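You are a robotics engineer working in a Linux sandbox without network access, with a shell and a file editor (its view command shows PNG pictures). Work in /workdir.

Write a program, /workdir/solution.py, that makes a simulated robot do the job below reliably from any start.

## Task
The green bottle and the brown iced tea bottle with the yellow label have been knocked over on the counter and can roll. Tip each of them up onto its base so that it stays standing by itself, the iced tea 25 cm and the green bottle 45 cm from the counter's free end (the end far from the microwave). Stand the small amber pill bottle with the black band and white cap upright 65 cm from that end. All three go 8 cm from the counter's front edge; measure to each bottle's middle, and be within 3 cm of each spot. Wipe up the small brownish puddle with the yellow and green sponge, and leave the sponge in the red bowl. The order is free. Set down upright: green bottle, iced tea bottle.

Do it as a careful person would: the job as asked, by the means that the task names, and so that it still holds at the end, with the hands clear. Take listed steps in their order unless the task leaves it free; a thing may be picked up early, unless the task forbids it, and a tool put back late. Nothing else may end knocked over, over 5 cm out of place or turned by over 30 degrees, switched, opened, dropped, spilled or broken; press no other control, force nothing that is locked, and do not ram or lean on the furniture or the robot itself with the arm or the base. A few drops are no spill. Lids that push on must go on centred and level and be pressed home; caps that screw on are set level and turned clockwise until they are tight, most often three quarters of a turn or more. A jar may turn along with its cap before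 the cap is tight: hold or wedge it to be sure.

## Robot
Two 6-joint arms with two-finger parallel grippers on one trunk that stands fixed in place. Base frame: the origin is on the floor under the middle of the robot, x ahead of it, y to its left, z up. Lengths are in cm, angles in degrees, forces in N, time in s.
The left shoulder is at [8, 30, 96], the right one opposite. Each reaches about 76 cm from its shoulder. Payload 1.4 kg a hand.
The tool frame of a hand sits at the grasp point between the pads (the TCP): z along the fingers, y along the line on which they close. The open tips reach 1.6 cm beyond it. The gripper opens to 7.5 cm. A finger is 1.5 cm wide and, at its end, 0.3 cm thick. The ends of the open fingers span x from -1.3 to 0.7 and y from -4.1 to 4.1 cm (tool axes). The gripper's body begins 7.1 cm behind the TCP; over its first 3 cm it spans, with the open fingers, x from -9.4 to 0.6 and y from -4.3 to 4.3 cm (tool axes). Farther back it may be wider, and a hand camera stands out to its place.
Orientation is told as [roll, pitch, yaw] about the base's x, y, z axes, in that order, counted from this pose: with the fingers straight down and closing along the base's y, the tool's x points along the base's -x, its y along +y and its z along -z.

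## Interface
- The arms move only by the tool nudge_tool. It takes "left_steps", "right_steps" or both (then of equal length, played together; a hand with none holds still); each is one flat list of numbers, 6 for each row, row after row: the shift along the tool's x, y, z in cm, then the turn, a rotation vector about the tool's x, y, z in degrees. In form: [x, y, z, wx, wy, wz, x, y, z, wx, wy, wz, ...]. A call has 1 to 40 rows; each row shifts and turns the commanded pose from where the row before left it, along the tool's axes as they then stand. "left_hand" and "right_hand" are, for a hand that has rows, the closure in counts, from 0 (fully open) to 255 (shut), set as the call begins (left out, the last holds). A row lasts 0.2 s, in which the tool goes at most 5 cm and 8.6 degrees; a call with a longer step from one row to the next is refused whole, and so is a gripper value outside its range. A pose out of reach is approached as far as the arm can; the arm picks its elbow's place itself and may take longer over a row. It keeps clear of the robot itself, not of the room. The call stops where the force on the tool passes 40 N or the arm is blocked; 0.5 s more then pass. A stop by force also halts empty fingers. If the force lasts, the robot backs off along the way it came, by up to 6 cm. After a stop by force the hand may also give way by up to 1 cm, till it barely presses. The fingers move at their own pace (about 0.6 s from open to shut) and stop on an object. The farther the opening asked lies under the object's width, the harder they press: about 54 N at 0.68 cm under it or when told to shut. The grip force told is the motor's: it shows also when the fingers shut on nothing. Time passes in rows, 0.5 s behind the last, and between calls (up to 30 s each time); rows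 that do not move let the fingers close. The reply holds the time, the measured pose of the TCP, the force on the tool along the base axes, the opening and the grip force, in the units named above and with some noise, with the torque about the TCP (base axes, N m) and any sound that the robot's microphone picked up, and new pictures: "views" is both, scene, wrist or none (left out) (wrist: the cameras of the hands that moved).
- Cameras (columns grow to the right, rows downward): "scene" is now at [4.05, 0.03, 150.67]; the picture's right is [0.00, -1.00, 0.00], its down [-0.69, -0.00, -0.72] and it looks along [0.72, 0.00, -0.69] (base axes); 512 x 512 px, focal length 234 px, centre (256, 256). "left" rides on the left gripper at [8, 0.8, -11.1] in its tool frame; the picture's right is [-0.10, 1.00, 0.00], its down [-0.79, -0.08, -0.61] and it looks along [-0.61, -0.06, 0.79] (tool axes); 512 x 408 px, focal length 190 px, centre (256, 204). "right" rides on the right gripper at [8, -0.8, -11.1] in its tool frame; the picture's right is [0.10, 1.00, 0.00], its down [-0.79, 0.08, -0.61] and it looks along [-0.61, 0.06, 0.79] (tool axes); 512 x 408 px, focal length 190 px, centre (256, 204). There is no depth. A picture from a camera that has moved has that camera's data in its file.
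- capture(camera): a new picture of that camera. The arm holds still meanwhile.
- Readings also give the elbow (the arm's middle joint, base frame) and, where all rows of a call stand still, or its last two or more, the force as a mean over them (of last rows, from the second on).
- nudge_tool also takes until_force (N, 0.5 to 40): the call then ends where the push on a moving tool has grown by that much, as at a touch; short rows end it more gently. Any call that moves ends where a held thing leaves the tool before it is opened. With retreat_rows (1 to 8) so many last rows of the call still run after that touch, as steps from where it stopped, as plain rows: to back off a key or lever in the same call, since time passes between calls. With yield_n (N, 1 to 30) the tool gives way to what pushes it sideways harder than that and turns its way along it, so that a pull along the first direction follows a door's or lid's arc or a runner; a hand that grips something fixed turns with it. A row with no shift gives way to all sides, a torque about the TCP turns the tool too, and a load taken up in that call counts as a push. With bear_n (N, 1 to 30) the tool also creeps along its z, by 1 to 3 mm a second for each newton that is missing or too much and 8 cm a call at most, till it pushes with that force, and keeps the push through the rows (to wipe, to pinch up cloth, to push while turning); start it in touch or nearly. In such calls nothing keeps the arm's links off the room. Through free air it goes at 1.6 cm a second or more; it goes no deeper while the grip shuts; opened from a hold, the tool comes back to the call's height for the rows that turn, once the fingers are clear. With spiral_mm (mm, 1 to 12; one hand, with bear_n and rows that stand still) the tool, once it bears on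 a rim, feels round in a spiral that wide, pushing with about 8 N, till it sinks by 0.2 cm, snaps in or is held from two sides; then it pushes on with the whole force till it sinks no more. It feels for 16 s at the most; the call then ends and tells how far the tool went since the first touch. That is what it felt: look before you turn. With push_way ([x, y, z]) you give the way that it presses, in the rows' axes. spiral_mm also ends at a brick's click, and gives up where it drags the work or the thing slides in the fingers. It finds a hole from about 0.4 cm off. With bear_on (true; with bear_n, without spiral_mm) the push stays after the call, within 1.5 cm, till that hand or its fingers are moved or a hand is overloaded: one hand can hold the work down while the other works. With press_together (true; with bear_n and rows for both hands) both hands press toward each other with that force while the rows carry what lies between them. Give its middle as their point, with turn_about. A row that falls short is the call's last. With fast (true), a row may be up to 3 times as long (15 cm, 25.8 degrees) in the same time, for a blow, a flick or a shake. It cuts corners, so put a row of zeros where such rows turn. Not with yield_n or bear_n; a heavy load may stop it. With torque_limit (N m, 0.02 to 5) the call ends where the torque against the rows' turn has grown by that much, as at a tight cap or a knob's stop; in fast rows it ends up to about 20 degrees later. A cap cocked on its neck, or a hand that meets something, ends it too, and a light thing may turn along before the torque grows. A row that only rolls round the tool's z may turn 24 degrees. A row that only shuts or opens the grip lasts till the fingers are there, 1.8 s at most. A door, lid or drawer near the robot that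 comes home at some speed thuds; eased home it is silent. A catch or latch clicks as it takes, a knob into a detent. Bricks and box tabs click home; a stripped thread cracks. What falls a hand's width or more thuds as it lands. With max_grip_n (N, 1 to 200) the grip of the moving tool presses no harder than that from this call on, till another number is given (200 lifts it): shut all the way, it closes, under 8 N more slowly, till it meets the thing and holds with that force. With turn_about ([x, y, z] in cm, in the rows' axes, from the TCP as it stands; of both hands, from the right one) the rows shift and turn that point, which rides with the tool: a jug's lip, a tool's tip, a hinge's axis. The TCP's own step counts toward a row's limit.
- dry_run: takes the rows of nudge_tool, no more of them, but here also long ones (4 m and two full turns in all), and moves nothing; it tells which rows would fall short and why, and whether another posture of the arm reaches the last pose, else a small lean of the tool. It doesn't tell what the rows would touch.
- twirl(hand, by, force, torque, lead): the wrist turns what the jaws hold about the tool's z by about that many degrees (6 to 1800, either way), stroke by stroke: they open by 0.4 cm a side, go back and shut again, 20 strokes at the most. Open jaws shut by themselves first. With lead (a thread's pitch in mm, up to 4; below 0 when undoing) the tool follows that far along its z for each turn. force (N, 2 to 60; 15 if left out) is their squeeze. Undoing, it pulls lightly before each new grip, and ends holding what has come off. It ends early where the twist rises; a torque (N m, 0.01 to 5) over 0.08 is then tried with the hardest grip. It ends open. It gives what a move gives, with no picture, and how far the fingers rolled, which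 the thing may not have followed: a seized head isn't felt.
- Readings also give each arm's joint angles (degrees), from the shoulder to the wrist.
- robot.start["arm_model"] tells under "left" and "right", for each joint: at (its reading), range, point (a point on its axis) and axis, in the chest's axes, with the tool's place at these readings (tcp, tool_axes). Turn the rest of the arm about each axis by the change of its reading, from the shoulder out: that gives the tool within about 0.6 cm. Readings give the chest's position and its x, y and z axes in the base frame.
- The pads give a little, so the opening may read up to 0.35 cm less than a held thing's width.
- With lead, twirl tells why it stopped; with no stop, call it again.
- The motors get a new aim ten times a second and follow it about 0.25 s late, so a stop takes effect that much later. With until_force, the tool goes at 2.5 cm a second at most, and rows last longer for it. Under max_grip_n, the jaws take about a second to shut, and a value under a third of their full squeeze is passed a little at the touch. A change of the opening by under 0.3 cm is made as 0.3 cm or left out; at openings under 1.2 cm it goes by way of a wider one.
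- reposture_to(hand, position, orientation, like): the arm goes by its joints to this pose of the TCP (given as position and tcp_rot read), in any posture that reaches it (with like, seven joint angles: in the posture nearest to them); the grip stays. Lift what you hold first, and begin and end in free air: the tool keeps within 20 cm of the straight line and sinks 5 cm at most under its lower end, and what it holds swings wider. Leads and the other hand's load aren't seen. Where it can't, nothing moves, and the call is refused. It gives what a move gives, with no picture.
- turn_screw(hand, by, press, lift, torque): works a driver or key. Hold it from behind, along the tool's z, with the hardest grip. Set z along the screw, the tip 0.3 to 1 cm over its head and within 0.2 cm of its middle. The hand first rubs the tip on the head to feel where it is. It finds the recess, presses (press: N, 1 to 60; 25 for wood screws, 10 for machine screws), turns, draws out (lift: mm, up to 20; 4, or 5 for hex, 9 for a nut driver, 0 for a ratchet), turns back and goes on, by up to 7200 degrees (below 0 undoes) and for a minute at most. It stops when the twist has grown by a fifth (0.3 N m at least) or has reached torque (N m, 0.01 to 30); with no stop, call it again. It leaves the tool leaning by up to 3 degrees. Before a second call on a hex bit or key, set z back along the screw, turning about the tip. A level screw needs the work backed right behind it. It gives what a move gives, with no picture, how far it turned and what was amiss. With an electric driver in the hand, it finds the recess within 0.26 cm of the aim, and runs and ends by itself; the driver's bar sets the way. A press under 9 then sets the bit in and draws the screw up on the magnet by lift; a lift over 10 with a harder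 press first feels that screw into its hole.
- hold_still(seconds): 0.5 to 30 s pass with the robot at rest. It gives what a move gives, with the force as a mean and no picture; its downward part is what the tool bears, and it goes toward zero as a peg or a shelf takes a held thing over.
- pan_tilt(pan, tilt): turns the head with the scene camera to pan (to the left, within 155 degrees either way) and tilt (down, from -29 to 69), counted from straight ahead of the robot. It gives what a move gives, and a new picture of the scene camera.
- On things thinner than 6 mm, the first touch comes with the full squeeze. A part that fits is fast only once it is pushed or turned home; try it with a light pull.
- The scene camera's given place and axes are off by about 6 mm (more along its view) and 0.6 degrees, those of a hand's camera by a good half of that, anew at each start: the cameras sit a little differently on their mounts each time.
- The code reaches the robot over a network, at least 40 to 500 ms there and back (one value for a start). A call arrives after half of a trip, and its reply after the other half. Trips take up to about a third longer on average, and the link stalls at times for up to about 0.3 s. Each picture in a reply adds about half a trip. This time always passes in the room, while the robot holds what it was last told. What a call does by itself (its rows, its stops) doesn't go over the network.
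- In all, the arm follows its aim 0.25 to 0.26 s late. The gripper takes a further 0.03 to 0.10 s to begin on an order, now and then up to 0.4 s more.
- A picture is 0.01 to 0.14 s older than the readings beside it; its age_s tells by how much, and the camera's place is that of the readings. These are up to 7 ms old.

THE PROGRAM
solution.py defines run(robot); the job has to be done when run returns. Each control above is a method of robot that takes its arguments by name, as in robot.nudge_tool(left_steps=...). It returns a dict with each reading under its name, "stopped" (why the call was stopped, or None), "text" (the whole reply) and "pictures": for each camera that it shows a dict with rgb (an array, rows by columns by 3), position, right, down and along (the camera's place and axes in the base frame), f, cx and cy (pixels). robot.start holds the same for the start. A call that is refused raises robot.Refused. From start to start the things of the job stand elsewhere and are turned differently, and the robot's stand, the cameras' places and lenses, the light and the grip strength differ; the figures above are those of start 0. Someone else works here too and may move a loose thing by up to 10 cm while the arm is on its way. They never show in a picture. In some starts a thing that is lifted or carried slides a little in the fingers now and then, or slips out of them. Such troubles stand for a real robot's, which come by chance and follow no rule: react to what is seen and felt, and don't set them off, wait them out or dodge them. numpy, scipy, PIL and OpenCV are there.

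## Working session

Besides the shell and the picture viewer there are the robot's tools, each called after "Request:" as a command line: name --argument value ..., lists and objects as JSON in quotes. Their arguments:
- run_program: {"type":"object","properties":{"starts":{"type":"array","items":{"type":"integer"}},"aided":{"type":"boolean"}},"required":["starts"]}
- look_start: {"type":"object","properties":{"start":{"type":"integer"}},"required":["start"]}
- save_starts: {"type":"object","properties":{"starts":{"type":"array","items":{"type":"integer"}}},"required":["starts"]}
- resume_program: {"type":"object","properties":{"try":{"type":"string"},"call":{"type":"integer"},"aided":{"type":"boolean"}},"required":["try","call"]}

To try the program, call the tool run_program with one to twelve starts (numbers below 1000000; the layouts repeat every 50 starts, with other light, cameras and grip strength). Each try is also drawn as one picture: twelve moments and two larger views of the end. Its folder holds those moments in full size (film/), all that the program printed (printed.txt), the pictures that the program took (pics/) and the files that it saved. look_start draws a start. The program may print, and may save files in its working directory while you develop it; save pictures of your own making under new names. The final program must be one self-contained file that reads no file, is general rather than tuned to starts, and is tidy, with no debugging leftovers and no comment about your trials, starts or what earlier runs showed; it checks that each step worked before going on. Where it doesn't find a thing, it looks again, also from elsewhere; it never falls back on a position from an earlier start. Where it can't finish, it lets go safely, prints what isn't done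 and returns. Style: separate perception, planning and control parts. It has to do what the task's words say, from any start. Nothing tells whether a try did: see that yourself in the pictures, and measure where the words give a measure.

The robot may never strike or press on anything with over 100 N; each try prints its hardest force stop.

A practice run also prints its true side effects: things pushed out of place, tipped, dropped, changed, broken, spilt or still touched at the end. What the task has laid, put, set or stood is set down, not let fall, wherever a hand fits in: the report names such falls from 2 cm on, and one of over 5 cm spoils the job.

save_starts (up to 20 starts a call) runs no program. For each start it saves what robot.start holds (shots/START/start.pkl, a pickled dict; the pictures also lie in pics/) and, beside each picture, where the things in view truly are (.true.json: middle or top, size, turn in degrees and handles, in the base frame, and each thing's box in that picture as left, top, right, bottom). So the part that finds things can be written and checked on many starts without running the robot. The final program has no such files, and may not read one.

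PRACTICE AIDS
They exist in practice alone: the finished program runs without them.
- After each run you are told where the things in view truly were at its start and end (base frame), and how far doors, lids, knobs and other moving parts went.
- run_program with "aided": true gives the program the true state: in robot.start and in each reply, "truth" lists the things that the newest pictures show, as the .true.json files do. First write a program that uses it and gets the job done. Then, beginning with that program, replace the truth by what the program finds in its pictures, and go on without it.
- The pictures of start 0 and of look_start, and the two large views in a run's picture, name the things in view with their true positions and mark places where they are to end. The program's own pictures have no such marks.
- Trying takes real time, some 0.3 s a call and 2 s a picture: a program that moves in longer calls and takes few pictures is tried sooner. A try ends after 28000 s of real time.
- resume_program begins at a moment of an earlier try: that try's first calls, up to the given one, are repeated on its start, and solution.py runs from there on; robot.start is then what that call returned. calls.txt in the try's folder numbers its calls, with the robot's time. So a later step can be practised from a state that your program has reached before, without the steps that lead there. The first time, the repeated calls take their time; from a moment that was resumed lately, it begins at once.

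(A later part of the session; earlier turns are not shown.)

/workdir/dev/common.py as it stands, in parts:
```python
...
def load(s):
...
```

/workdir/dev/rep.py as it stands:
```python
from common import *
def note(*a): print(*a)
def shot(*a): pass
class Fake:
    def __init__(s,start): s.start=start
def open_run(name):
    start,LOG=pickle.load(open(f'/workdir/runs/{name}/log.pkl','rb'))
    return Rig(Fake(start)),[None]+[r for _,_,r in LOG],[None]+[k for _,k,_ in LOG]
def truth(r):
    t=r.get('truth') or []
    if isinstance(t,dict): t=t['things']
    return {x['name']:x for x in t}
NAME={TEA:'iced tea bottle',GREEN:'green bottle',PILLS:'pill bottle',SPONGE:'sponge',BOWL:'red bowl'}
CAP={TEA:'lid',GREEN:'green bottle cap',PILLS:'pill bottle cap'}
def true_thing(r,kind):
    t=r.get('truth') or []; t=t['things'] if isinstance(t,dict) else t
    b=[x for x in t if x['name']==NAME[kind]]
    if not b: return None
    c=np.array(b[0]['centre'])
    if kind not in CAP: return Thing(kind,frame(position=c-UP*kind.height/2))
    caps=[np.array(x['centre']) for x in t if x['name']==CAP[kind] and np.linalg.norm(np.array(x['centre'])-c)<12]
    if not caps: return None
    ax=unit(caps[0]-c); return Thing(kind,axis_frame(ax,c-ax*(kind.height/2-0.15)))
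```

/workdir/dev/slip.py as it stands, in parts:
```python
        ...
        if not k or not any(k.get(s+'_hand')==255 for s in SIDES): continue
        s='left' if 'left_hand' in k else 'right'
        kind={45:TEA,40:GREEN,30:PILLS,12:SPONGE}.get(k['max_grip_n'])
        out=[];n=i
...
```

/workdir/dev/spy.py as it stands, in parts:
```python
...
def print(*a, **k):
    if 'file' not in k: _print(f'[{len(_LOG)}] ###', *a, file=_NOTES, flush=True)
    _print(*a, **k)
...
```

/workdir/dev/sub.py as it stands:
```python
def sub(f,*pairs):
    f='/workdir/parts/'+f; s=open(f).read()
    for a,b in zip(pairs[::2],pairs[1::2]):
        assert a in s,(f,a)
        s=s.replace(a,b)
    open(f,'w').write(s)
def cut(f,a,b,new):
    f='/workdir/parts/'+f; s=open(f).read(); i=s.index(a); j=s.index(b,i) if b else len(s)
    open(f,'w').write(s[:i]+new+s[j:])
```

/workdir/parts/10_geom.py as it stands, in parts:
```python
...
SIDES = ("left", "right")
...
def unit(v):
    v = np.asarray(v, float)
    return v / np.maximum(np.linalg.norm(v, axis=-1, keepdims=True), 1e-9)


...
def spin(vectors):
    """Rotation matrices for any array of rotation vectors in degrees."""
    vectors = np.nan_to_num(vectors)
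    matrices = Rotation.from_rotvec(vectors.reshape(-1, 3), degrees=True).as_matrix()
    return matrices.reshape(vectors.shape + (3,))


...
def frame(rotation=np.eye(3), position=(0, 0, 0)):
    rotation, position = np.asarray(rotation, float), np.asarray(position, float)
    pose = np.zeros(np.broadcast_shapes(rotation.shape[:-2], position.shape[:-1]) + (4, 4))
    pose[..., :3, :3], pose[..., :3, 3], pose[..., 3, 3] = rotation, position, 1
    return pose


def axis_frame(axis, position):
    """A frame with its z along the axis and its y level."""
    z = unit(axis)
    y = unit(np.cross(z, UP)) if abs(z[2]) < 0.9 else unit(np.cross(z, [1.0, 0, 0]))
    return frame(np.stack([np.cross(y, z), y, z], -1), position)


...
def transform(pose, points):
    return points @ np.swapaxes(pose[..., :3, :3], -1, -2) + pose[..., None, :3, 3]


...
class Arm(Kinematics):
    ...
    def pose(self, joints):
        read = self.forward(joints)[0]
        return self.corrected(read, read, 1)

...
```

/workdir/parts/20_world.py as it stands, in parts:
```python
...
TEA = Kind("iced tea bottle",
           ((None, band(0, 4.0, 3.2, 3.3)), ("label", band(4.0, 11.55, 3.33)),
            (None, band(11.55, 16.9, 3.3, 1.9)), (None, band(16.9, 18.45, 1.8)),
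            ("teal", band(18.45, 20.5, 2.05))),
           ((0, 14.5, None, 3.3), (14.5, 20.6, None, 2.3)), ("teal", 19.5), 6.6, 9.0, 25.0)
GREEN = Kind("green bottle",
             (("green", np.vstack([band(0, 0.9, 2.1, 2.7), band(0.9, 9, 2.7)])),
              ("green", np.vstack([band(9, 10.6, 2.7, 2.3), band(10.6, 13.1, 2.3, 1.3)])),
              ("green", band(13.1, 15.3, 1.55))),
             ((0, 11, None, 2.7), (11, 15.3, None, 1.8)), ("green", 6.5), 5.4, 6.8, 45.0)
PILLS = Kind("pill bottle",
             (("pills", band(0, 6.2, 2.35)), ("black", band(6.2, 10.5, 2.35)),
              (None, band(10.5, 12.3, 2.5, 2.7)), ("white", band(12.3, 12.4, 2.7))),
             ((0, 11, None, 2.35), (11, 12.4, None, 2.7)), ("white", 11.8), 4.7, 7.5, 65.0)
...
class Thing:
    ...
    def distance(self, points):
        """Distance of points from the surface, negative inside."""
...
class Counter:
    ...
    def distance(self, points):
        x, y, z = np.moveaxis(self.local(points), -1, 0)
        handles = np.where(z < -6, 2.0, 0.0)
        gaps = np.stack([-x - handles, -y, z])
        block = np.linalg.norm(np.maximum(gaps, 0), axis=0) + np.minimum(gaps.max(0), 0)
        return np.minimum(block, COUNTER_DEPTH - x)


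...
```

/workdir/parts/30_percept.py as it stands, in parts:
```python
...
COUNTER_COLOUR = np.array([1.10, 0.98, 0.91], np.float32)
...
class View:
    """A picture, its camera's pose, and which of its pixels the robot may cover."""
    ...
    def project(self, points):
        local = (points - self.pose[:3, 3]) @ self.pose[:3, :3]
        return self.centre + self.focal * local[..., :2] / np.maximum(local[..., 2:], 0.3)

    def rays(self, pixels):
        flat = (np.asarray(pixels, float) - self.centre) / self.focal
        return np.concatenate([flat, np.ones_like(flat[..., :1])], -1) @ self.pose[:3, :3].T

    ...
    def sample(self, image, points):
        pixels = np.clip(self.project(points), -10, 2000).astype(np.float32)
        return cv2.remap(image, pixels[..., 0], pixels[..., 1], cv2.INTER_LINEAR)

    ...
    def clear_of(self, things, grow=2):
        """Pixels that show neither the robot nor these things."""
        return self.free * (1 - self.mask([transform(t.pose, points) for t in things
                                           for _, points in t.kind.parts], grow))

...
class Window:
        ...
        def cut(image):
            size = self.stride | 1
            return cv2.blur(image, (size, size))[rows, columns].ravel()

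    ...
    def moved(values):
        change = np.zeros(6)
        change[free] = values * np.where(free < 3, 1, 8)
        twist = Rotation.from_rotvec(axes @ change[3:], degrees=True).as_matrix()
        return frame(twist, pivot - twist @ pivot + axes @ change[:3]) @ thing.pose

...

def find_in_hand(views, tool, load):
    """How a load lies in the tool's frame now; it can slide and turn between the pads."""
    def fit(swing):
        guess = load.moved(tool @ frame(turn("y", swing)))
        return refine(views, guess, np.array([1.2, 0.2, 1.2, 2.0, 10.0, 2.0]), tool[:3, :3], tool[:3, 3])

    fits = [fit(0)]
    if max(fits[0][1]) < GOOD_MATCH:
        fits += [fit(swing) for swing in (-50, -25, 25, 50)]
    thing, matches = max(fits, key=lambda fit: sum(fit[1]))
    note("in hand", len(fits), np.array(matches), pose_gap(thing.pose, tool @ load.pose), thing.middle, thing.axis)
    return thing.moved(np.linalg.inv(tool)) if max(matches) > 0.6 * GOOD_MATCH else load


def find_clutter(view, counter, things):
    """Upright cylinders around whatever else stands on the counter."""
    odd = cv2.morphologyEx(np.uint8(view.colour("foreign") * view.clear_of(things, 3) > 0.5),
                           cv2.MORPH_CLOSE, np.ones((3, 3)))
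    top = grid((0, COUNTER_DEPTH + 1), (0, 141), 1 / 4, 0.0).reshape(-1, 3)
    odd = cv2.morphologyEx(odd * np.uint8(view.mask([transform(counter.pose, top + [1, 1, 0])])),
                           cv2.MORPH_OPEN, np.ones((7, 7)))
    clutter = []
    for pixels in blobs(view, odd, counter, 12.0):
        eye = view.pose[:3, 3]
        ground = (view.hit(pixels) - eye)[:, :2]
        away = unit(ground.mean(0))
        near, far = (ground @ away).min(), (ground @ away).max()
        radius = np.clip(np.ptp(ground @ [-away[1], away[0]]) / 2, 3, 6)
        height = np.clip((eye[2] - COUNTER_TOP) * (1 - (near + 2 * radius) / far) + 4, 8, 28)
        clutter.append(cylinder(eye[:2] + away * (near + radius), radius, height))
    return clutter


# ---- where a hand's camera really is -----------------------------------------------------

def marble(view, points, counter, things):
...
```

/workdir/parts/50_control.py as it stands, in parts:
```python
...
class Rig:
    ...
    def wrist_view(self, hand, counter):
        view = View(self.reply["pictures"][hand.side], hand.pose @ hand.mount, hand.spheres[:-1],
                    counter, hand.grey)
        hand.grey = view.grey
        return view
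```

Request:
run_program --starts '[21,3,10,5,34,37,1,8,0,2,4,6]' --aided true

```text
start 21: the program ran to its end; ended at 9 s after 4 calls; force stops 0; side effects: sponge was laid on the spill, not wiped over it; picture: runs/011_start21/film.png
truly, at the start (base frame, cm): pill bottle middle [52.5, 30.0, 98.6], turned 0.0 degrees; counter top top [63.5, 22.0, 92.5], turned 0.0 degrees; green bottle middle [49.7, 1.6, 95.2], turned -88.0 degrees; iced tea bottle middle [39.2, -17.1, 95.8], turned -87.0 degrees; sponge middle [42.1, 41.3, 94.1]; red bowl middle [70.3, 39.9, 95.5], turned 32.0 degrees; pill bottle cap middle [52.5, 30.0, 104.4], turned 0.0 degrees; lid middle [29.5, -17.6, 95.8], turned -87.0 degrees; green bottle cap middle [42.6, 1.6, 95.2], turned -88.0 degrees; second counter drawer middle [50.3, 48.0, 77.3], slid to 0.0 (shut 0.0, open 40.0)
truly, at the end (base frame, cm): pill bottle middle [52.5, 30.0, 98.6], turned 0.0 degrees; counter top top [63.5, 22.0, 92.5], turned 0.0 degrees; green bottle middle [49.7, 1.6, 95.2], turned -88.0 degrees; iced tea bottle middle [39.2, -17.1, 95.8], turned -87.0 degrees; sponge middle [42.1, 41.3, 94.1]; red bowl middle [70.3, 39.9, 95.5], turned 32.0 degrees; pill bottle cap middle [52.5, 30.0, 104.4], turned 0.0 degrees; lid middle [29.5, -17.6, 95.8], turned -87.0 degrees; green bottle cap middle [42.6, 1.6, 95.2], turned -88.0 degrees
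truly, parts that move: second counter drawer slides from 0 (shut) to 400 (open) mm: 0 at the start, 0 to 0 on the way, 0 at the end

start 3: the program ran to its end; ended at 9 s after 4 calls; force stops 0; side effects: sponge was laid on the spill, not wiped over it; picture: runs/011_start3/film.png
truly, at the start (base frame, cm): pill bottle middle [57.5, 35.0, 98.6], turned 0.0 degrees; counter top top [68.5, 27.0, 92.5], turned 0.0 degrees; green bottle middle [54.7, 6.6, 95.2], turned -88.0 degrees; iced tea bottle middle [44.2, -12.1, 95.8], turned -87.0 degrees; sponge middle [38.3, 58.4, 94.1]; red bowl middle [78.8, 40.6, 95.5], turned 156.0 degrees; pill bottle cap middle [57.5, 35.0, 104.4], turned 0.0 degrees; green bottle cap middle [47.6, 6.6, 95.2], turned -88.0 degrees; lid middle [34.5, -12.6, 95.8], turned -87.0 degrees; second counter drawer middle [55.3, 53.0, 77.3], slid to 0.0 (shut 0.0, open 40.0)
truly, at the end (base frame, cm): pill bottle middle [57.5, 35.0, 98.6], turned 0.0 degrees; counter top top [68.5, 27.0, 92.5], turned 0.0 degrees; green bottle middle [54.7, 6.6, 95.2], turned -88.0 degrees; iced tea bottle middle [44.2, -12.1, 95.8], turned -87.0 degrees; sponge middle [38.3, 58.4, 94.1]; red bowl middle [78.8, 40.6, 95.5], turned 156.0 degrees; pill bottle cap middle [57.5, 35.0, 104.4], turned 0.0 degrees; lid middle [34.5, -12.6, 95.8], turned -87.0 degrees; green bottle cap middle [47.6, 6.6, 95.2], turned -88.0 degrees
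truly, parts that move: second counter drawer slides from 0 (shut) to 400 (open) mm: 0 at the start, 0 to 0 on the way, 0 at the end

start 10: the program ran to its end; ended at 8 s after 4 calls; force stops 0; side effects: sponge was laid on the spill, not wiped over it; picture: runs/011_start10/film.png
truly, at the start (base frame, cm): pill bottle middle [57.5, 25.0, 98.6], turned 0.0 degrees; counter top top [68.5, 17.0, 92.5], turned 0.0 degrees; green bottle middle [54.7, -3.4, 95.2], turned -88.0 degrees; iced tea bottle middle [44.2, -22.1, 95.8], turned -87.0 degrees; sponge middle [41.9, 34.7, 94.1]; red bowl middle [70.4, 13.3, 95.5], turned -105.0 degrees; lid middle [34.5, -22.6, 95.8], turned -87.0 degrees; pill bottle cap middle [57.5, 25.0, 104.4], turned 0.0 degrees; second counter drawer middle [55.3, 43.0, 77.3], slid to 0.0 (shut 0.0, open 40.0); green bottle cap middle [47.6, -3.4, 95.2], turned -88.0 degrees
truly, at the end (base frame, cm): pill bottle middle [57.5, 25.0, 98.6], turned 0.0 degrees; counter top top [68.5, 17.0, 92.5], turned 0.0 degrees; green bottle middle [54.7, -3.4, 95.2], turned -88.0 degrees; iced tea bottle middle [44.2, -22.1, 95.8], turned -87.0 degrees; sponge middle [41.9, 34.7, 94.1]; red bowl middle [70.4, 13.3, 95.5], turned -105.0 degrees; lid middle [34.5, -22.6, 95.8], turned -87.0 degrees; pill bottle cap middle [57.5, 25.0, 104.4], turned 0.0 degrees; green bottle cap middle [47.6, -3.4, 95.2], turned -88.0 degrees
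truly, parts that move: second counter drawer slides from 0 (shut) to 400 (open) mm: 0 at the start, 0 to 0 on the way, 0 at the end

start 5: the program ran to its end; ended at 9 s after 4 calls; force stops 0; side effects: sponge was laid on the spill, not wiped over it; picture: runs/011_start5/film.png
truly, at the start (base frame, cm): pill bottle middle [57.5, 25.0, 98.6], turned 0.0 degrees; counter top top [68.5, 17.0, 92.5], turned 0.0 degrees; green bottle middle [54.7, -3.4, 95.2], turned -88.0 degrees; iced tea bottle middle [44.2, -22.1, 95.8], turned -87.0 degrees; sponge middle [41.1, 37.6, 94.1]; red bowl middle [79.9, 18.6, 95.5], turned -54.0 degrees; lid middle [34.5, -22.6, 95.8], turned -87.0 degrees; pill bottle cap middle [57.5, 25.0, 104.4], turned 0.0 degrees; second counter drawer middle [55.3, 43.0, 77.3], slid to 0.0 (shut 0.0, open 40.0); green bottle cap middle [47.6, -3.4, 95.2], turned -88.0 degrees
truly, at the end (base frame, cm): pill bottle middle [57.5, 25.0, 98.6], turned 0.0 degrees; counter top top [68.5, 17.0, 92.5], turned 0.0 degrees; green bottle middle [54.7, -3.4, 95.2], turned -88.0 degrees; iced tea bottle middle [44.2, -22.1, 95.8], turned -87.0 degrees; sponge middle [41.1, 37.6, 94.1]; red bowl middle [79.9, 18.6, 95.5], turned -54.0 degrees; lid middle [34.5, -22.6, 95.8], turned -87.0 degrees; pill bottle cap middle [57.5, 25.0, 104.4], turned 0.0 degrees
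truly, parts that move: second counter drawer slides from 0 (shut) to 400 (open) mm: 0 at the start, 0 to 0 on the way, 0 at the end

start 34: the program ran to its end; ended at 9 s after 4 calls; force stops 0; side effects: sponge was laid on the spill, not wiped over it; picture: runs/011_start34/film.png
truly, at the start (base frame, cm): pill bottle middle [57.5, 15.0, 98.6], turned 0.0 degrees; counter top top [68.5, 7.0, 92.5], turned 0.0 degrees; green bottle middle [54.7, -13.4, 95.2], turned -88.0 degrees; iced tea bottle middle [44.2, -32.1, 95.8], turned -87.0 degrees; sponge middle [44.8, 20.5, 94.1]; red bowl middle [75.8, 9.1, 95.5], turned -111.0 degrees; lid middle [34.5, -32.6, 95.8], turned -87.0 degrees; pill bottle cap middle [57.5, 15.0, 104.4], turned 0.0 degrees; second counter drawer middle [55.3, 33.0, 77.3], slid to 0.0 (shut 0.0, open 40.0); green bottle cap middle [47.6, -13.4, 95.2], turned -88.0 degrees; top counter drawer middle [55.3, -27.0, 77.3], slid to 0.0 (shut 0.0, open 40.0)
truly, at the end (base frame, cm): pill bottle middle [57.5, 15.0, 98.6], turned 0.0 degrees; counter top top [68.5, 7.0, 92.5], turned 0.0 degrees; green bottle middle [54.7, -13.4, 95.2], turned -88.0 degrees; iced tea bottle middle [44.2, -32.1, 95.8], turned -87.0 degrees; sponge middle [44.8, 20.5, 94.1]; red bowl middle [75.8, 9.1, 95.5], turned -111.0 degrees; lid middle [34.5, -32.6, 95.8], turned -87.0 degrees; pill bottle cap middle [57.5, 15.0, 104.4], turned 0.0 degrees; green bottle cap middle [47.6, -13.4, 95.2], turned -88.0 degrees; lid middle [77.0, -31.0, 102.4], turned 0.0 degrees
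truly, parts that move: second counter drawer slides from 0 (shut) to 400 (open) mm: 0 at the start, 0 to 0 on the way, 0 at the end; top counter drawer slides from 0 (shut) to 400 (open) mm: 0 at the start, 0 to 0 on the way, 0 at the end

start 37: the program ran to its end; ended at 9 s after 4 calls; force stops 0; side effects: sponge was laid on the spill, not wiped over it; picture: runs/011_start37/film.png
truly, at the start (base frame, cm): pill bottle middle [57.5, 5.0, 98.6], turned 0.0 degrees; counter top top [68.5, -3.0, 92.5], turned 0.0 degrees; green bottle middle [54.7, -23.4, 95.2], turned -88.0 degrees; iced tea bottle middle [44.2, -42.1, 95.8], turned -87.0 degrees; sponge middle [37.8, 7.9, 94.1]; red bowl middle [78.0, -3.6, 95.5], turned 127.0 degrees; lid middle [34.5, -42.6, 95.8], turned -87.0 degrees; green bottle cap middle [47.6, -23.4, 95.2], turned -88.0 degrees; second counter drawer middle [55.3, 23.0, 77.3], slid to 0.0 (shut 0.0, open 40.0); pill bottle cap middle [57.5, 5.0, 104.4], turned 0.0 degrees; top counter drawer middle [55.3, -37.0, 77.3], slid to 0.0 (shut 0.0, open 40.0)
truly, at the end (base frame, cm): pill bottle middle [57.5, 5.0, 98.6], turned 0.0 degrees; counter top top [68.5, -3.0, 92.5], turned 0.0 degrees; green bottle middle [54.7, -23.4, 95.2], turned -88.0 degrees; iced tea bottle middle [44.2, -42.1, 95.8], turned -87.0 degrees; sponge middle [37.8, 7.9, 94.1]; red bowl middle [78.0, -3.6, 95.5], turned 127.0 degrees; lid middle [34.5, -42.6, 95.8], turned -87.0 degrees; green bottle cap middle [47.6, -23.4, 95.2], turned -88.0 degrees; soup can ring pull middle [49.9, 69.6, 102.9], turned to -0.0 degrees (shut 0.0, open 90.0); soup can lid middle [50.0, 70.4, 102.7], turned -10.0 degrees; pill bottle cap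 middle [57.5, 5.0, 104.4], turned 0.0 degrees; soup can middle [50.0, 70.4, 97.6], turned -10.0 degrees
truly, parts that move: second counter drawer slides from 0 (shut) to 400 (open) mm: 0 at the start, 0 to 0 on the way, 0 at the end; top counter drawer slides from 0 (shut) to 400 (open) mm: 0 at the start, 0 to 0 on the way, 0 at the end; soup can ring pull turns from 0 (shut) to 90 (open) degrees: -0 at the start, -0 to -0 on the way, -0 at the end

start 1: the program ran to its end; ended at 9 s after 4 calls; force stops 0; side effects: sponge was laid on the spill, not wiped over it; picture: runs/011_start1/film.png
truly, at the start (base frame, cm): pill bottle middle [57.5, 25.0, 98.6], turned 0.0 degrees; counter top top [68.5, 17.0, 92.5], turned 0.0 degrees; green bottle middle [54.7, -3.4, 95.2], turned -88.0 degrees; iced tea bottle middle [44.2, -22.1, 95.8], turned -87.0 degrees; sponge middle [40.6, 46.6, 94.1]; red bowl middle [78.4, 27.1, 95.5], turned 109.0 degrees; pill bottle cap middle [57.5, 25.0, 104.4], turned 0.0 degrees; lid middle [34.5, -22.6, 95.8], turned -87.0 degrees; green bottle cap middle [47.6, -3.4, 95.2], turned -88.0 degrees; second counter drawer middle [55.3, 43.0, 77.3], slid to 0.0 (shut 0.0, open 40.0)
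truly, at the end (base frame, cm): pill bottle middle [57.5, 25.0, 98.6], turned 0.0 degrees; counter top top [68.5, 17.0, 92.5], turned 0.0 degrees; green bottle middle [54.7, -3.4, 95.2], turned -88.0 degrees; iced tea bottle middle [44.2, -22.1, 95.8], turned -87.0 degrees; sponge middle [40.6, 46.6, 94.1]; red bowl middle [78.4, 27.1, 95.5], turned 109.0 degrees; lid middle [34.5, -22.6, 95.8], turned -87.0 degrees; pill bottle cap middle [57.5, 25.0, 104.4], turned 0.0 degrees
truly, parts that move: second counter drawer slides from 0 (shut) to 400 (open) mm: 0 at the start, 0 to 0 on the way, 0 at the end

start 8: the program ran to its end; ended at 9 s after 4 calls; force stops 0; side effects: sponge was laid on the spill, not wiped over it; picture: runs/011_start8/film.png
truly, at the start (base frame, cm): pill bottle middle [52.5, 30.0, 98.6], turned 0.0 degrees; counter top top [63.5, 22.0, 92.5], turned 0.0 degrees; green bottle middle [49.7, 1.6, 95.2], turned -88.0 degrees; iced tea bottle middle [39.2, -17.1, 95.8], turned -87.0 degrees; sponge middle [33.4, 46.1, 94.1]; red bowl middle [72.1, 28.3, 95.5], turned 51.0 degrees; pill bottle cap middle [52.5, 30.0, 104.4], turned 0.0 degrees; lid middle [29.5, -17.6, 95.8], turned -87.0 degrees; green bottle cap middle [42.6, 1.6, 95.2], turned -88.0 degrees; second counter drawer middle [50.3, 48.0, 77.3], slid to 0.0 (shut 0.0, open 40.0)
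truly, at the end (base frame, cm): pill bottle middle [52.5, 30.0, 98.6], turned 0.0 degrees; counter top top [63.5, 22.0, 92.5], turned 0.0 degrees; green bottle middle [49.7, 1.6, 95.2], turned -88.0 degrees; iced tea bottle middle [39.2, -17.1, 95.8], turned -87.0 degrees; sponge middle [33.4, 46.1, 94.1]; red bowl middle [72.1, 28.3, 95.5], turned 51.0 degrees; pill bottle cap middle [52.5, 30.0, 104.4], turned 0.0 degrees; lid middle [29.5, -17.6, 95.8], turned -87.0 degrees
truly, parts that move: second counter drawer slides from 0 (shut) to 400 (open) mm: 0 at the start, 0 to 0 on the way, 0 at the end

start 0: the program ran to its end; ended at 9 s after 4 calls; force stops 0; side effects: sponge was laid on the spill, not wiped over it; picture: runs/011_start0/film.png
truly, at the start (base frame, cm): pill bottle middle [57.5, 25.0, 98.6], turned 0.0 degrees; counter top top [68.5, 17.0, 92.5], turned 0.0 degrees; green bottle middle [54.7, -3.4, 95.2], turned -88.0 degrees; iced tea bottle middle [44.2, -22.1, 95.8], turned -87.0 degrees; sponge middle [46.7, 53.6, 94.1]; red bowl middle [75.6, 17.1, 95.5], turned -159.0 degrees; pill bottle cap middle [57.5, 25.0, 104.4], turned 0.0 degrees; lid middle [34.5, -22.6, 95.8], turned -87.0 degrees; green bottle cap middle [47.6, -3.4, 95.2], turned -88.0 degrees; second counter drawer middle [55.3, 43.0, 77.3], slid to 0.0 (shut 0.0, open 40.0)
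truly, at the end (base frame, cm): pill bottle middle [57.5, 25.0, 98.6], turned 0.0 degrees; counter top top [68.5, 17.0, 92.5], turned 0.0 degrees; green bottle middle [54.7, -3.4, 95.2], turned -88.0 degrees; iced tea bottle middle [44.2, -22.1, 95.8], turned -87.0 degrees; sponge middle [46.7, 53.6, 94.1]; red bowl middle [75.6, 17.1, 95.5], turned -159.0 degrees; pill bottle cap middle [57.5, 25.0, 104.4], turned 0.0 degrees; lid middle [34.5, -22.6, 95.8], turned -87.0 degrees
truly, parts that move: second counter drawer slides from 0 (shut) to 400 (open) mm: 0 at the start, 0 to 0 on the way, 0 at the end

start 2: the program ran to its end; ended at 9 s after 4 calls; force stops 0; side effects: sponge was laid on the spill, not wiped over it; picture: runs/011_start2/film.png
truly, at the start (base frame, cm): pill bottle middle [57.5, 35.0, 98.6], turned 0.0 degrees; counter top top [68.5, 27.0, 92.5], turned 0.0 degrees; green bottle middle [54.7, 6.6, 95.2], turned -88.0 degrees; iced tea bottle middle [44.2, -12.1, 95.8], turned -87.0 degrees; sponge middle [48.7, 59.3, 94.1]; red bowl middle [74.4, 35.8, 95.5], turned 125.0 degrees; pill bottle cap middle [57.5, 35.0, 104.4], turned 0.0 degrees; green bottle cap middle [47.6, 6.6, 95.2], turned -88.0 degrees; lid middle [34.5, -12.6, 95.8], turned -87.0 degrees; second counter drawer middle [55.3, 53.0, 77.3], slid to 0.0 (shut 0.0, open 40.0)
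truly, at the end (base frame, cm): pill bottle middle [57.5, 35.0, 98.6], turned 0.0 degrees; counter top top [68.5, 27.0, 92.5], turned 0.0 degrees; green bottle middle [54.7, 6.6, 95.2], turned -88.0 degrees; iced tea bottle middle [44.2, -12.1, 95.8], turned -87.0 degrees; sponge middle [48.7, 59.3, 94.1]; red bowl middle [74.4, 35.8, 95.5], turned 125.0 degrees; pill bottle cap middle [57.5, 35.0, 104.4], turned 0.0 degrees; lid middle [34.5, -12.6, 95.8], turned -87.0 degrees; green bottle cap middle [47.6, 6.6, 95.2], turned -88.0 degrees
truly, parts that move: second counter drawer slides from 0 (shut) to 400 (open) mm: 0 at the start, 0 to 0 on the way, 0 at the end

start 4: the program ran to its end; ended at 9 s after 4 calls; force stops 0; side effects: sponge was laid on the spill, not wiped over it; picture: runs/011_start4/film.png
truly, at the start (base frame, cm): pill bottle middle [52.5, 10.0, 98.6], turned 0.0 degrees; counter top top [63.5, 2.0, 92.5], turned 0.0 degrees; green bottle middle [49.7, -18.4, 95.2], turned -88.0 degrees; iced tea bottle middle [39.2, -37.1, 95.8], turned -87.0 degrees; sponge middle [39.9, 9.2, 94.1]; red bowl middle [71.7, -0.4, 95.5], turned -163.0 degrees; lid middle [29.5, -37.6, 95.8], turned -87.0 degrees; pill bottle cap middle [52.5, 10.0, 104.4], turned 0.0 degrees; second counter drawer middle [50.3, 28.0, 77.3], slid to 0.0 (shut 0.0, open 40.0); green bottle cap middle [42.6, -18.4, 95.2], turned -88.0 degrees; top counter drawer middle [50.3, -32.0, 77.3], slid to 0.0 (shut 0.0, open 40.0)
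truly, at the end (base frame, cm): pill bottle middle [52.5, 10.0, 98.6], turned 0.0 degrees; counter top top [63.5, 2.0, 92.5], turned 0.0 degrees; green bottle middle [49.7, -18.4, 95.2], turned -88.0 degrees; iced tea bottle middle [39.2, -37.1, 95.8], turned -87.0 degrees; sponge middle [39.9, 9.2, 94.1]; red bowl middle [71.7, -0.4, 95.5], turned -163.0 degrees; lid middle [29.5, -37.6, 95.8], turned -87.0 degrees; green bottle cap middle [42.6, -18.4, 95.2], turned -88.0 degrees; pill bottle cap middle [52.5, 10.0, 104.4], turned 0.0 degrees; lid middle [72.0, -36.0, 102.4], turned 0.0 degrees; soup can ring pull middle [44.9, 74.6, 102.9], turned to -0.0 degrees (shut 0.0, open 90.0); orange marmalade jar middle [72.0, -36.0, 97.6], turned 0.0 degrees; soup can lid middle [45.0, 75.4, 102.7], turned -10.0 degrees
truly, parts that move: second counter drawer slides from 0 (shut) to 400 (open) mm: 0 at the start, 0 to 0 on the way, 0 at the end; top counter drawer slides from 0 (shut) to 400 (open) mm: 0 at the start, 0 to 0 on the way, 0 at the end; soup can ring pull turns from 0 (shut) to 90 (open) degrees: -0 at the start, -0 to -0 on the way, -0 at the end

start 6: the program ran to its end; ended at 10 s after 4 calls; force stops 0; side effects: sponge was laid on the spill, not wiped over it; picture: runs/011_start6/film.png
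truly, at the start (base frame, cm): pill bottle middle [57.5, 35.0, 98.6], turned 0.0 degrees; counter top top [68.5, 27.0, 92.5], turned 0.0 degrees; green bottle middle [54.7, 6.6, 95.2], turned -88.0 degrees; iced tea bottle middle [44.2, -12.1, 95.8], turned -87.0 degrees; sponge middle [47.6, 37.5, 94.1]; red bowl middle [75.9, 43.8, 95.5], turned 107.0 degrees; pill bottle cap middle [57.5, 35.0, 104.4], turned 0.0 degrees; green bottle cap middle [47.6, 6.6, 95.2], turned -88.0 degrees; lid middle [34.5, -12.6, 95.8], turned -87.0 degrees; second counter drawer middle [55.3, 53.0, 77.3], slid to 0.0 (shut 0.0, open 40.0)
truly, at the end (base frame, cm): pill bottle middle [57.5, 35.0, 98.6], turned 0.0 degrees; counter top top [68.5, 27.0, 92.5], turned 0.0 degrees; green bottle middle [54.7, 6.6, 95.2], turned -88.0 degrees; iced tea bottle middle [44.2, -12.1, 95.8], turned -87.0 degrees; sponge middle [47.6, 37.5, 94.1]; red bowl middle [75.9, 43.8, 95.5], turned 107.0 degrees; pill bottle cap middle [57.5, 35.0, 104.4], turned 0.0 degrees; lid middle [34.5, -12.6, 95.8], turned -87.0 degrees; green bottle cap middle [47.6, 6.6, 95.2], turned -88.0 degrees
truly, parts that move: second counter drawer slides from 0 (shut) to 400 (open) mm: 0 at the start, 0 to 0 on the way, 0 at the end
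```

```bash
cd /workdir && export OMP_NUM_THREADS=1 && ls runs/011_start21/pics; python3 - <<'E'
import sys; sys.path.insert(0,'dev')
from rep import *
ims=[]
for s in (21,3,10,5,34,37):
    rig,R,K=open_run(f'011_start{s}')
    ims.append(np.vstack([R[2]['pictures']['left']['rgb'][140:408,100:420],R[4]['pictures']['right']['rgb'][140:408,100:420]]))
cv2.imwrite('view/a.png',np.hstack(ims)[...,::-1])
E
```

```text
000_left.json
000_left.png
000_right.json
000_right.png
000_scene.json
000_scene.png
002_left.json
002_left.png
005_right.json
005_right.png
```

View /workdir/view/a.png

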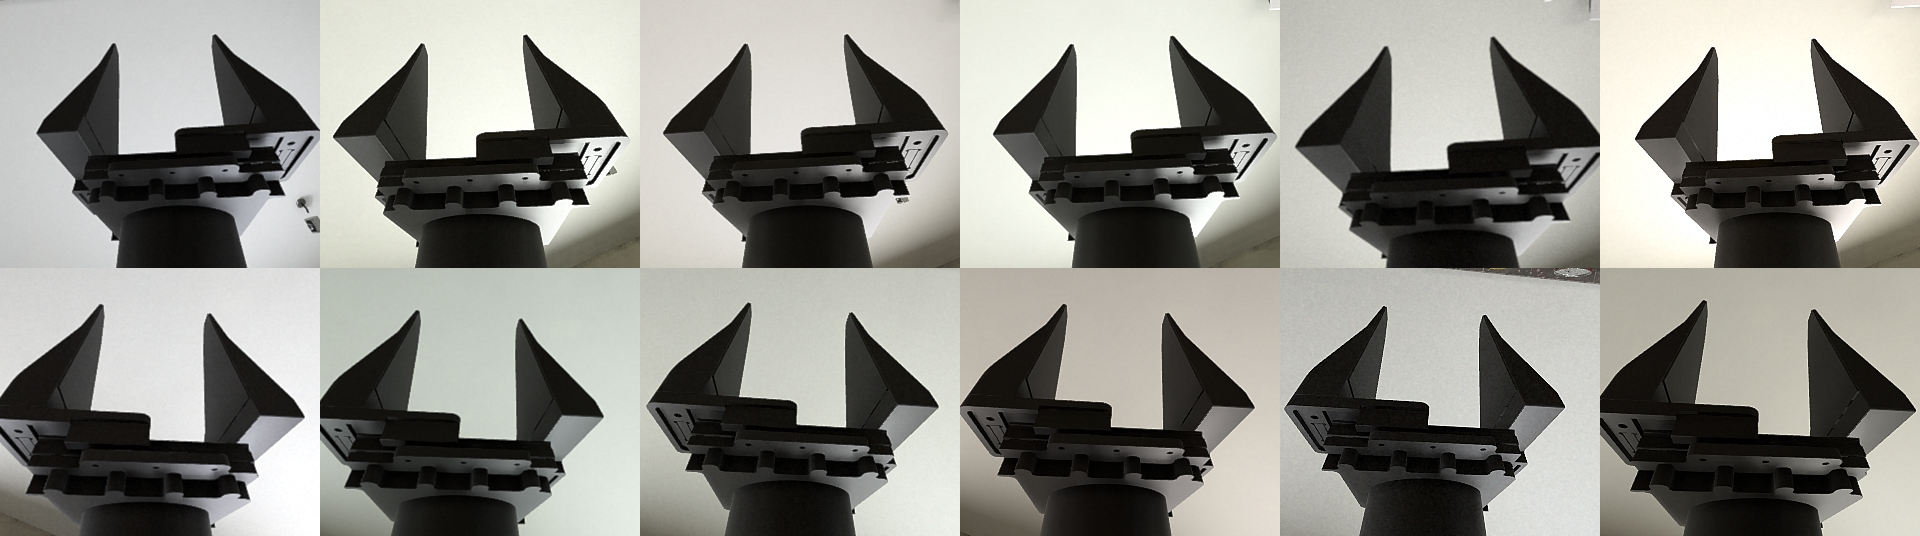

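```bash
cd /workdir && export OMP_NUM_THREADS=1 && cat > dev/tips.py <<'E'
import sys; sys.path.insert(0,'/workdir/dev')
from rep import *
TIPS=np.array([[0.5,-3.95,1.0],[0.5,3.95,1.0]])
D=[]
for s in (21,3,10,5,34,37,1,8,0,2,4,6):
    rig,R,K=open_run(f'011_start{s}')
    for side,i in (('left',2),('right',4)):
        rig.reply=R[i]; h=rig.hands[side]; p=R[i]['pictures'][side]
        v=View(p,h.mount,[],None,COUNTER_COLOUR); out=[]
        for c,r in np.round(v.project(TIPS)).astype(int)-20:
            g=v.rgb[r:r+40,c:c+40].mean(2)
            px=np.argwhere(g<.5*g.max())[:60].mean(0)[::-1]+(c,r); out.append(px)
        out=np.array(out); rays=v.rays(out); P=h.mount[:3,3]+rays*((1.0-h.mount[2,3])/rays[:,2:])
        D.append(P.ravel()*np.tile([1,1,1],2)); print(s,side,p['f'],h.width,h.mount[:3,3],P[:,:2].mean(0),'%.2f'%np.ptp(P[:,1]),'%.2f'%(P[0,0]-P[1,0]))
D=np.array(D); print(D[::2].mean(0),D[1::2].mean(0),D.std(0))
E
python3 dev/tips.py
```

```text
21 left 189.5 7.49 [  7.98   0.85 -11.11] [0.47 0.68] 7.74 -0.05
21 right 189.5 7.49 [  8.12  -0.84 -11.22] [ 0.45 -0.12] 8.41 0.01
3 left 189.5 7.49 [  7.95   0.88 -11.15] [ 0.49 -0.08] 7.98 0.00
3 right 189.5 7.49 [  8.16  -0.8  -11.22] [-0.12 -0.5 ] 8.23 0.01
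10 left 189.5 7.5 [  8.01   0.88 -11.07] [0.57 0.1 ] 7.71 -0.04
10 right 189.5 7.5 [  8.13  -0.88 -11.2 ] [0.6  0.17] 7.96 0.08
5 left 189.5 7.49 [  7.98   0.89 -11.11] [0.38 0.55] 7.78 0.02
5 right 189.5 7.49 [  8.14  -0.81 -11.24] [ 0.48 -0.02] 8.04 -0.01
34 left 189.5 7.5 [  7.92   0.86 -11.13] [0.19 0.32] 8.33 -0.03
34 right 189.5 7.5 [  8.14  -0.83 -11.23] [ 0.28 -0.14] 7.85 0.03
37 left 189.5 7.49 [  7.97   0.83 -11.11] [0.1  0.61] 7.86 0.01
37 right 189.5 7.49 [  8.13  -0.8  -11.21] [0.85 0.2 ] 8.38 -0.04
1 left 189.5 7.49 [  8.05   0.88 -11.15] [0.51 0.07] 7.70 0.03
1 right 189.5 7.49 [  8.04  -0.89 -11.23] [ 0.4  -0.02] 7.97 0.02
8 left 189.5 7.49 [  8.07   0.88 -11.13] [ 0.03 -0.05] 7.81 -0.04
8 right 189.5 7.49 [  8.04  -0.88 -11.2 ] [ 0.32 -0.19] 7.98 -0.03
0 left 189.5 7.5 [  8.12   0.7  -11.12] [0.66 0.09] 7.67 0.01
0 right 189.5 7.5 [  7.93  -0.76 -11.2 ] [-0.14 -0.04] 7.92 0.01
2 left 189.5 7.49 [  7.99   0.94 -11.13] [0.43 0.05] 8.12 0.04
2 right 189.5 7.49 [  8.14  -0.89 -11.26] [0.74 0.12] 7.96 -0.05
4 left 189.5 7.51 [  7.98   0.72 -11.11] [ 0.09 -0.05] 7.91 0.01
4 right 189.5 7.51 [  8.05  -0.73 -11.19] [ 0.69 -0.08] 7.77 -0.03
6 left 189.5 7.51 [  7.95   0.85 -11.1 ] [-0.11  0.4 ] 7.94 -0.01
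6 right 189.5 7.51 [  8.17  -0.8  -11.23] [ 0.81 -0.14] 7.85 -0.01
[ 0.31 -3.71  1.    0.32  4.16  1.  ] [ 0.45 -4.08  1.    0.45  3.95  1.  ] [0.28 0.31 0.   0.29 0.26 0.  ]
```

```bash
cd /workdir && export OMP_NUM_THREADS=1 && cat > /tmp/e.py <<'E'
import sys; sys.path.insert(0,'/workdir/dev')
from sub import *
cut('30_percept.py','def find_in_hand','def find_clutter','')
sub('30_percept.py','''# ---- where a hand's camera really is -----------------------------------------------------
''','''# ---- a thing between the fingers -----------------------------------------------------------

def shading(view, blur):
    """Tint and local contrast, which change little with the light."""
    rgb = np.log(cv2.GaussianBlur(view.rgb, (0, 0), blur) + 0.1)
    grey = rgb.mean(2)
    return np.dstack([rgb - grey[..., None], grey - cv2.blur(grey, (8 * blur + 1,) * 2)])


class Likeness:
    """How a thing looked when it was gripped; later views tell from this how it has slid."""

    BLURS = (6, 3, 1)

    def __init__(self, view, thing):
        shown = cv2.erode(view.free - view.clear_of([thing], 0), np.ones((7, 7)))
        pixels = np.argwhere(shown > 0.5)[:, ::-1]
        rays = unit(view.rays(np.random.default_rng(0).permutation(pixels)[:900]))
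        points = view.pose[:3, 3] + rays
        for _ in range(25):
            points += rays * thing.distance(points)[:, None]
        self.points = transform(np.linalg.inv(thing.pose), points[thing.distance(points) < 0.1])
        points = transform(thing.pose, self.points)[None]
        self.looks = [view.sample(shading(view, blur), points) for blur in self.BLURS
                      if len(self.points) > 100]

    def follow(self, view, tool, load):
        """How the load lies in the tool's frame now; it can slide and turn between the pads."""
        def slid(changes):
            return frame(spin(changes[..., 2:] * [0, 1, 0]), changes[..., [0, 0, 1]] * [1, 0, 1]) @ load.pose

        best = np.zeros(3)
        for blur, looks, reach in zip(self.BLURS, self.looks, (6, 3, 3)):
            steps = np.array(list(product(range(-reach, reach + 1), repeat=3)))
            changes = np.vstack([[0, 0, 0], best + steps * blur * [0.08, 0.08, 0.7]])
            points = transform(tool @ slid(changes), self.points)
            gap = ((view.sample(shading(view, blur), points) - looks) ** 2).sum(-1)
            unlike = np.where(view.sample(view.free, points) > 0.5, gap / (gap + 0.04), 0.7).mean(1)
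            best = changes[np.argmin(unlike + 0.01 * np.linalg.norm(changes * [1, 1, 0.15], axis=1))]
        note("in hand", len(self.points), best, unlike[0] if self.looks else 0, unlike.min() if self.looks else 0)
        return Thing(load.kind, slid(best)) if self.looks and unlike.min() < unlike[0] - 0.05 else load


# ---- where a hand's camera really is -----------------------------------------------------

FINGERTIPS = np.array([[0.38, -3.98, 1.0], [0.38, 3.98, 1.0]])


def find_mount(picture, mount):
    """The camera's pose on the hand, from where the open fingertips stand out against the wall."""
    view, tips = View(picture, mount, [], grey=COUNTER_COLOUR), []
    for column, row in np.round(view.project(FINGERTIPS)).astype(int) - 22:
        grey = view.rgb[row:row + 44, column:column + 44].mean(2)
        dark = np.argwhere(grey < 0.5 * grey.max())
        if len(dark) < 60 or dark[0, 0] == 0:
            return mount
        tips.append(dark[:60].mean(0)[::-1] + (column, row))
    across = [np.eye(3) - np.outer(ray, ray) for ray in unit(view.rays(tips))]
    eye = np.linalg.solve(sum(across), sum(a @ tip for a, tip in zip(across, FINGERTIPS)))
    note("mount", eye - mount[:3, 3])
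    return frame(mount[:3, :3], eye) if np.linalg.norm(eye - mount[:3, 3]) < 2 else mount

''')
E
python3 /tmp/e.py; cat > dev/t_track.py <<'E'
import sys; sys.path.insert(0,'/workdir/dev')
from rep import *
# no-slip test on old logs: the first look after the lift is the reference
for name in sys.argv[1:]:
    rig,R,K=open_run(name); cal=open_run(name.replace('010','011'))
    for side,i in (('left',2),('right',4)): rig.hands[side].mount=find_mount(cal[1][i]['pictures'][side],rig.hands[side].mount)
    for i,k in enumerate(K):
        if not k or not any(k.get(s+'_hand')==255 for s in SIDES): continue
        s='left' if 'left_hand' in k else 'right'; h=rig.hands[s]; h.grey=np.float32([100,95,90])
        kind={45:TEA,40:GREEN,30:PILLS}.get(k['max_grip_n'])
        if not kind: continue
        n=i+1; L=None
        while n<len(K) and s+'_hand' not in K[n]:
            if K[n].get('views')=='both':
                rig.reply=R[n]; v=rig.wrist_view(h,None)
                if L is None:
                    t=true_thing(R[n],kind)
                    if t:
                        t=t.moved(np.linalg.inv(h.pose)); a=unit(t.axis*[1,0,1]); load=Thing(kind,axis_frame(a,t.middle*[1,0,1]-a*kind.height/2))
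                        L=Likeness(v,load.moved(h.pose)); print(name,kind.name,n)
                else: load=L.follow(v,h.pose,load)
            n+=1
E
time python3 dev/t_track.py 010_start{21,3,37,34}
```

```text
010_start21 green bottle 16
010_start21 iced tea bottle 37
010_start21 pill bottle 62
010_start21 iced tea bottle 82
010_start3 green bottle 17
010_start3 iced tea bottle 41
010_start3 iced tea bottle 68
010_start3 iced tea bottle 94
010_start3 iced tea bottle 120
010_start3 pill bottle 145
010_start37 green bottle 16
010_start37 iced tea bottle 40
010_start37 pill bottle 62
010_start37 pill bottle 171
010_start37 pill bottle 198
010_start37 pill bottle 220
010_start37 pill bottle 260
010_start34 green bottle 14
010_start34 iced tea bottle 37
010_start34 pill bottle 60
real	0m31.224s
user	0m28.887s
sys	0m4.514s
```

```bash
cd /workdir && export OMP_NUM_THREADS=1 && sed -i 's/^from rep import \*$/from rep import *\nimport common; common.note=lambda *a: print("    ",*[("%.2f"%x if isinstance(x,(float,np.floating)) else x) for x in a])/' dev/t_track.py && python3 dev/t_track.py 010_start{21,3,37,34} | sed 's/in hand//; s/  */ /g' | awk '/^010/{printf "\n%s:",$0; next}{printf " |%s",$0}' | cut -c1-330
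```

```text
 | mount [ 0.12 -0.68 -0.34] | mount [-0.48 0.16 0.65]
010_start21 green bottle 16: | 898 [-1.92 3.68 7. ] 0.53 0.42 | 898 [ -2.8 3.6 -14.7] 0.42 0.31
010_start21 iced tea bottle 37: | 900 [0. 0. 0.] 0.33 0.33 | 900 [0. 0. 0.] 0.32 0.31 | 900 [0. 0. 0.] 0.31 0.31
010_start21 pill bottle 62: | 895 [0. 0. 0.] 0.01 0.01 | 895 [0. 0. 0.] 0.01 0.01
010_start21 iced tea bottle 82: | 900 [0. 0. 0.] 0.13 0.13 | 900 [0. 0. 0.] 0.20 0.20 | mount [-0.13 0.08 0.03] | mount [0.23 0.51 0.4 ]
010_start3 green bottle 17: | 896 [-0.08 -0.08 -0.7 ] 0.34 0.33 | 896 [-0.24 -0.08 -4.2 ] 0.41 0.35
010_start3 iced tea bottle 41: | 900 [-0.08 0. -0.7 ] 0.33 0.33 | 900 [-0.08 0. -0.7 ] 0.32 0.32
010_start3 iced tea bottle 68: | 900 [0. 0. 0.] 0.33 0.33 | 900 [0. 0. 0.] 0.34 0.34
010_start3 iced tea bottle 94: | 900 [0. 0. 0.] 0.28 0.28 | 900 [0. 0. 0.] 0.28 0.28
010_start3 iced tea bottle 120: | 900 [0. 0. 0.] 0.27 0.27 | 900 [0. 0. 0.] 0.27 0.27
010_start3 pill bottle 145: | 900 [0. 0. 0.] 0.07 0.07 | 900 [0. 0. 0.7] 0.10 0.09 | mount [ 0.38 -0.6 -0.15] | mount [-0.84 -0.15 0.62]
010_start37 green bottle 16: | 900 [ 0. -0.08 -2.1 ] 0.34 0.30 | 900 [ 0. -0.16 -2.8 ] 0.34 0.28
010_start37 iced tea bottle 40: | 900 [-1.2 1.36 -0.7 ] 0.43 0.39 | 900 [-1.12 1.36 0. ] 0.42 0.40
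010_start37 pill bottle 62: | 900 [0. 0. 0.] 0.10 0.10 | 900 [0. 0. 0.] 0.15 0.15 | 900 [0. 0. 0.] 0.09 0.09 | 900 [0. 0. 0.] 0.11 0.11
010_start37 pill bottle 171: | 900 [0. 0. 0.] 0.16 0.16 | 900 [0. 0. 0.] 0.04 0.04 | 900 [0. 0. 0.] 0.16 0.16 | 900 [0. 0. 0.] 0.05 0.05 | 900 [0. 0. 0.] 0.11 0.11
010_start37 pill bottle 198: | 900 [0. 0. 0.] 0.16 0.16 | 900 [0. 0. 0.] 0.07 0.07 | 900 [0. 0. 0.] 0.11 0.11
010_start37 pill bottle 220: | 900 [0. 0. 0.] 0.16 0.16 | 900 [0. 0. 0.] 0.10 0.10 | 900 [0. 0. 0.] 0.12 0.12 | 900 [0. 0. 0.] 0.07 0.07 | 900 [0. 0. 0.] 0.17 0.17 | 900 [0. 0. 0.] 0.07 0.07 | 900 [0.08 0. 1.4 ] 0.17 0.15
010_start37 pill bottle 260: | 899 [0. 0. 0.] 0.00 0.00 | 899 [0. 0. 0.] 0.00 0.00 | mount [-0.15 -0.35 0.53] | mount [ 0.21 0.14 -0.17]
010_start34 green bottle 14: | 899 [-0.08 0. -0.7 ] 0.37 0.36 | 899 [-0.08 0.08 -0.7 ] 0.26 0.25
010_start34 iced tea bottle 37: | 900 [-0.64 0.72 2.8 ] 0.49 0.43 | 900 [0. 0. 0.] 0.44 0.44
010_start34 pill bottle 60: | 900 [0. 0. 0.] 0.15 0.15 | 900 [0. 0. 0.] 0.15 0.15
```

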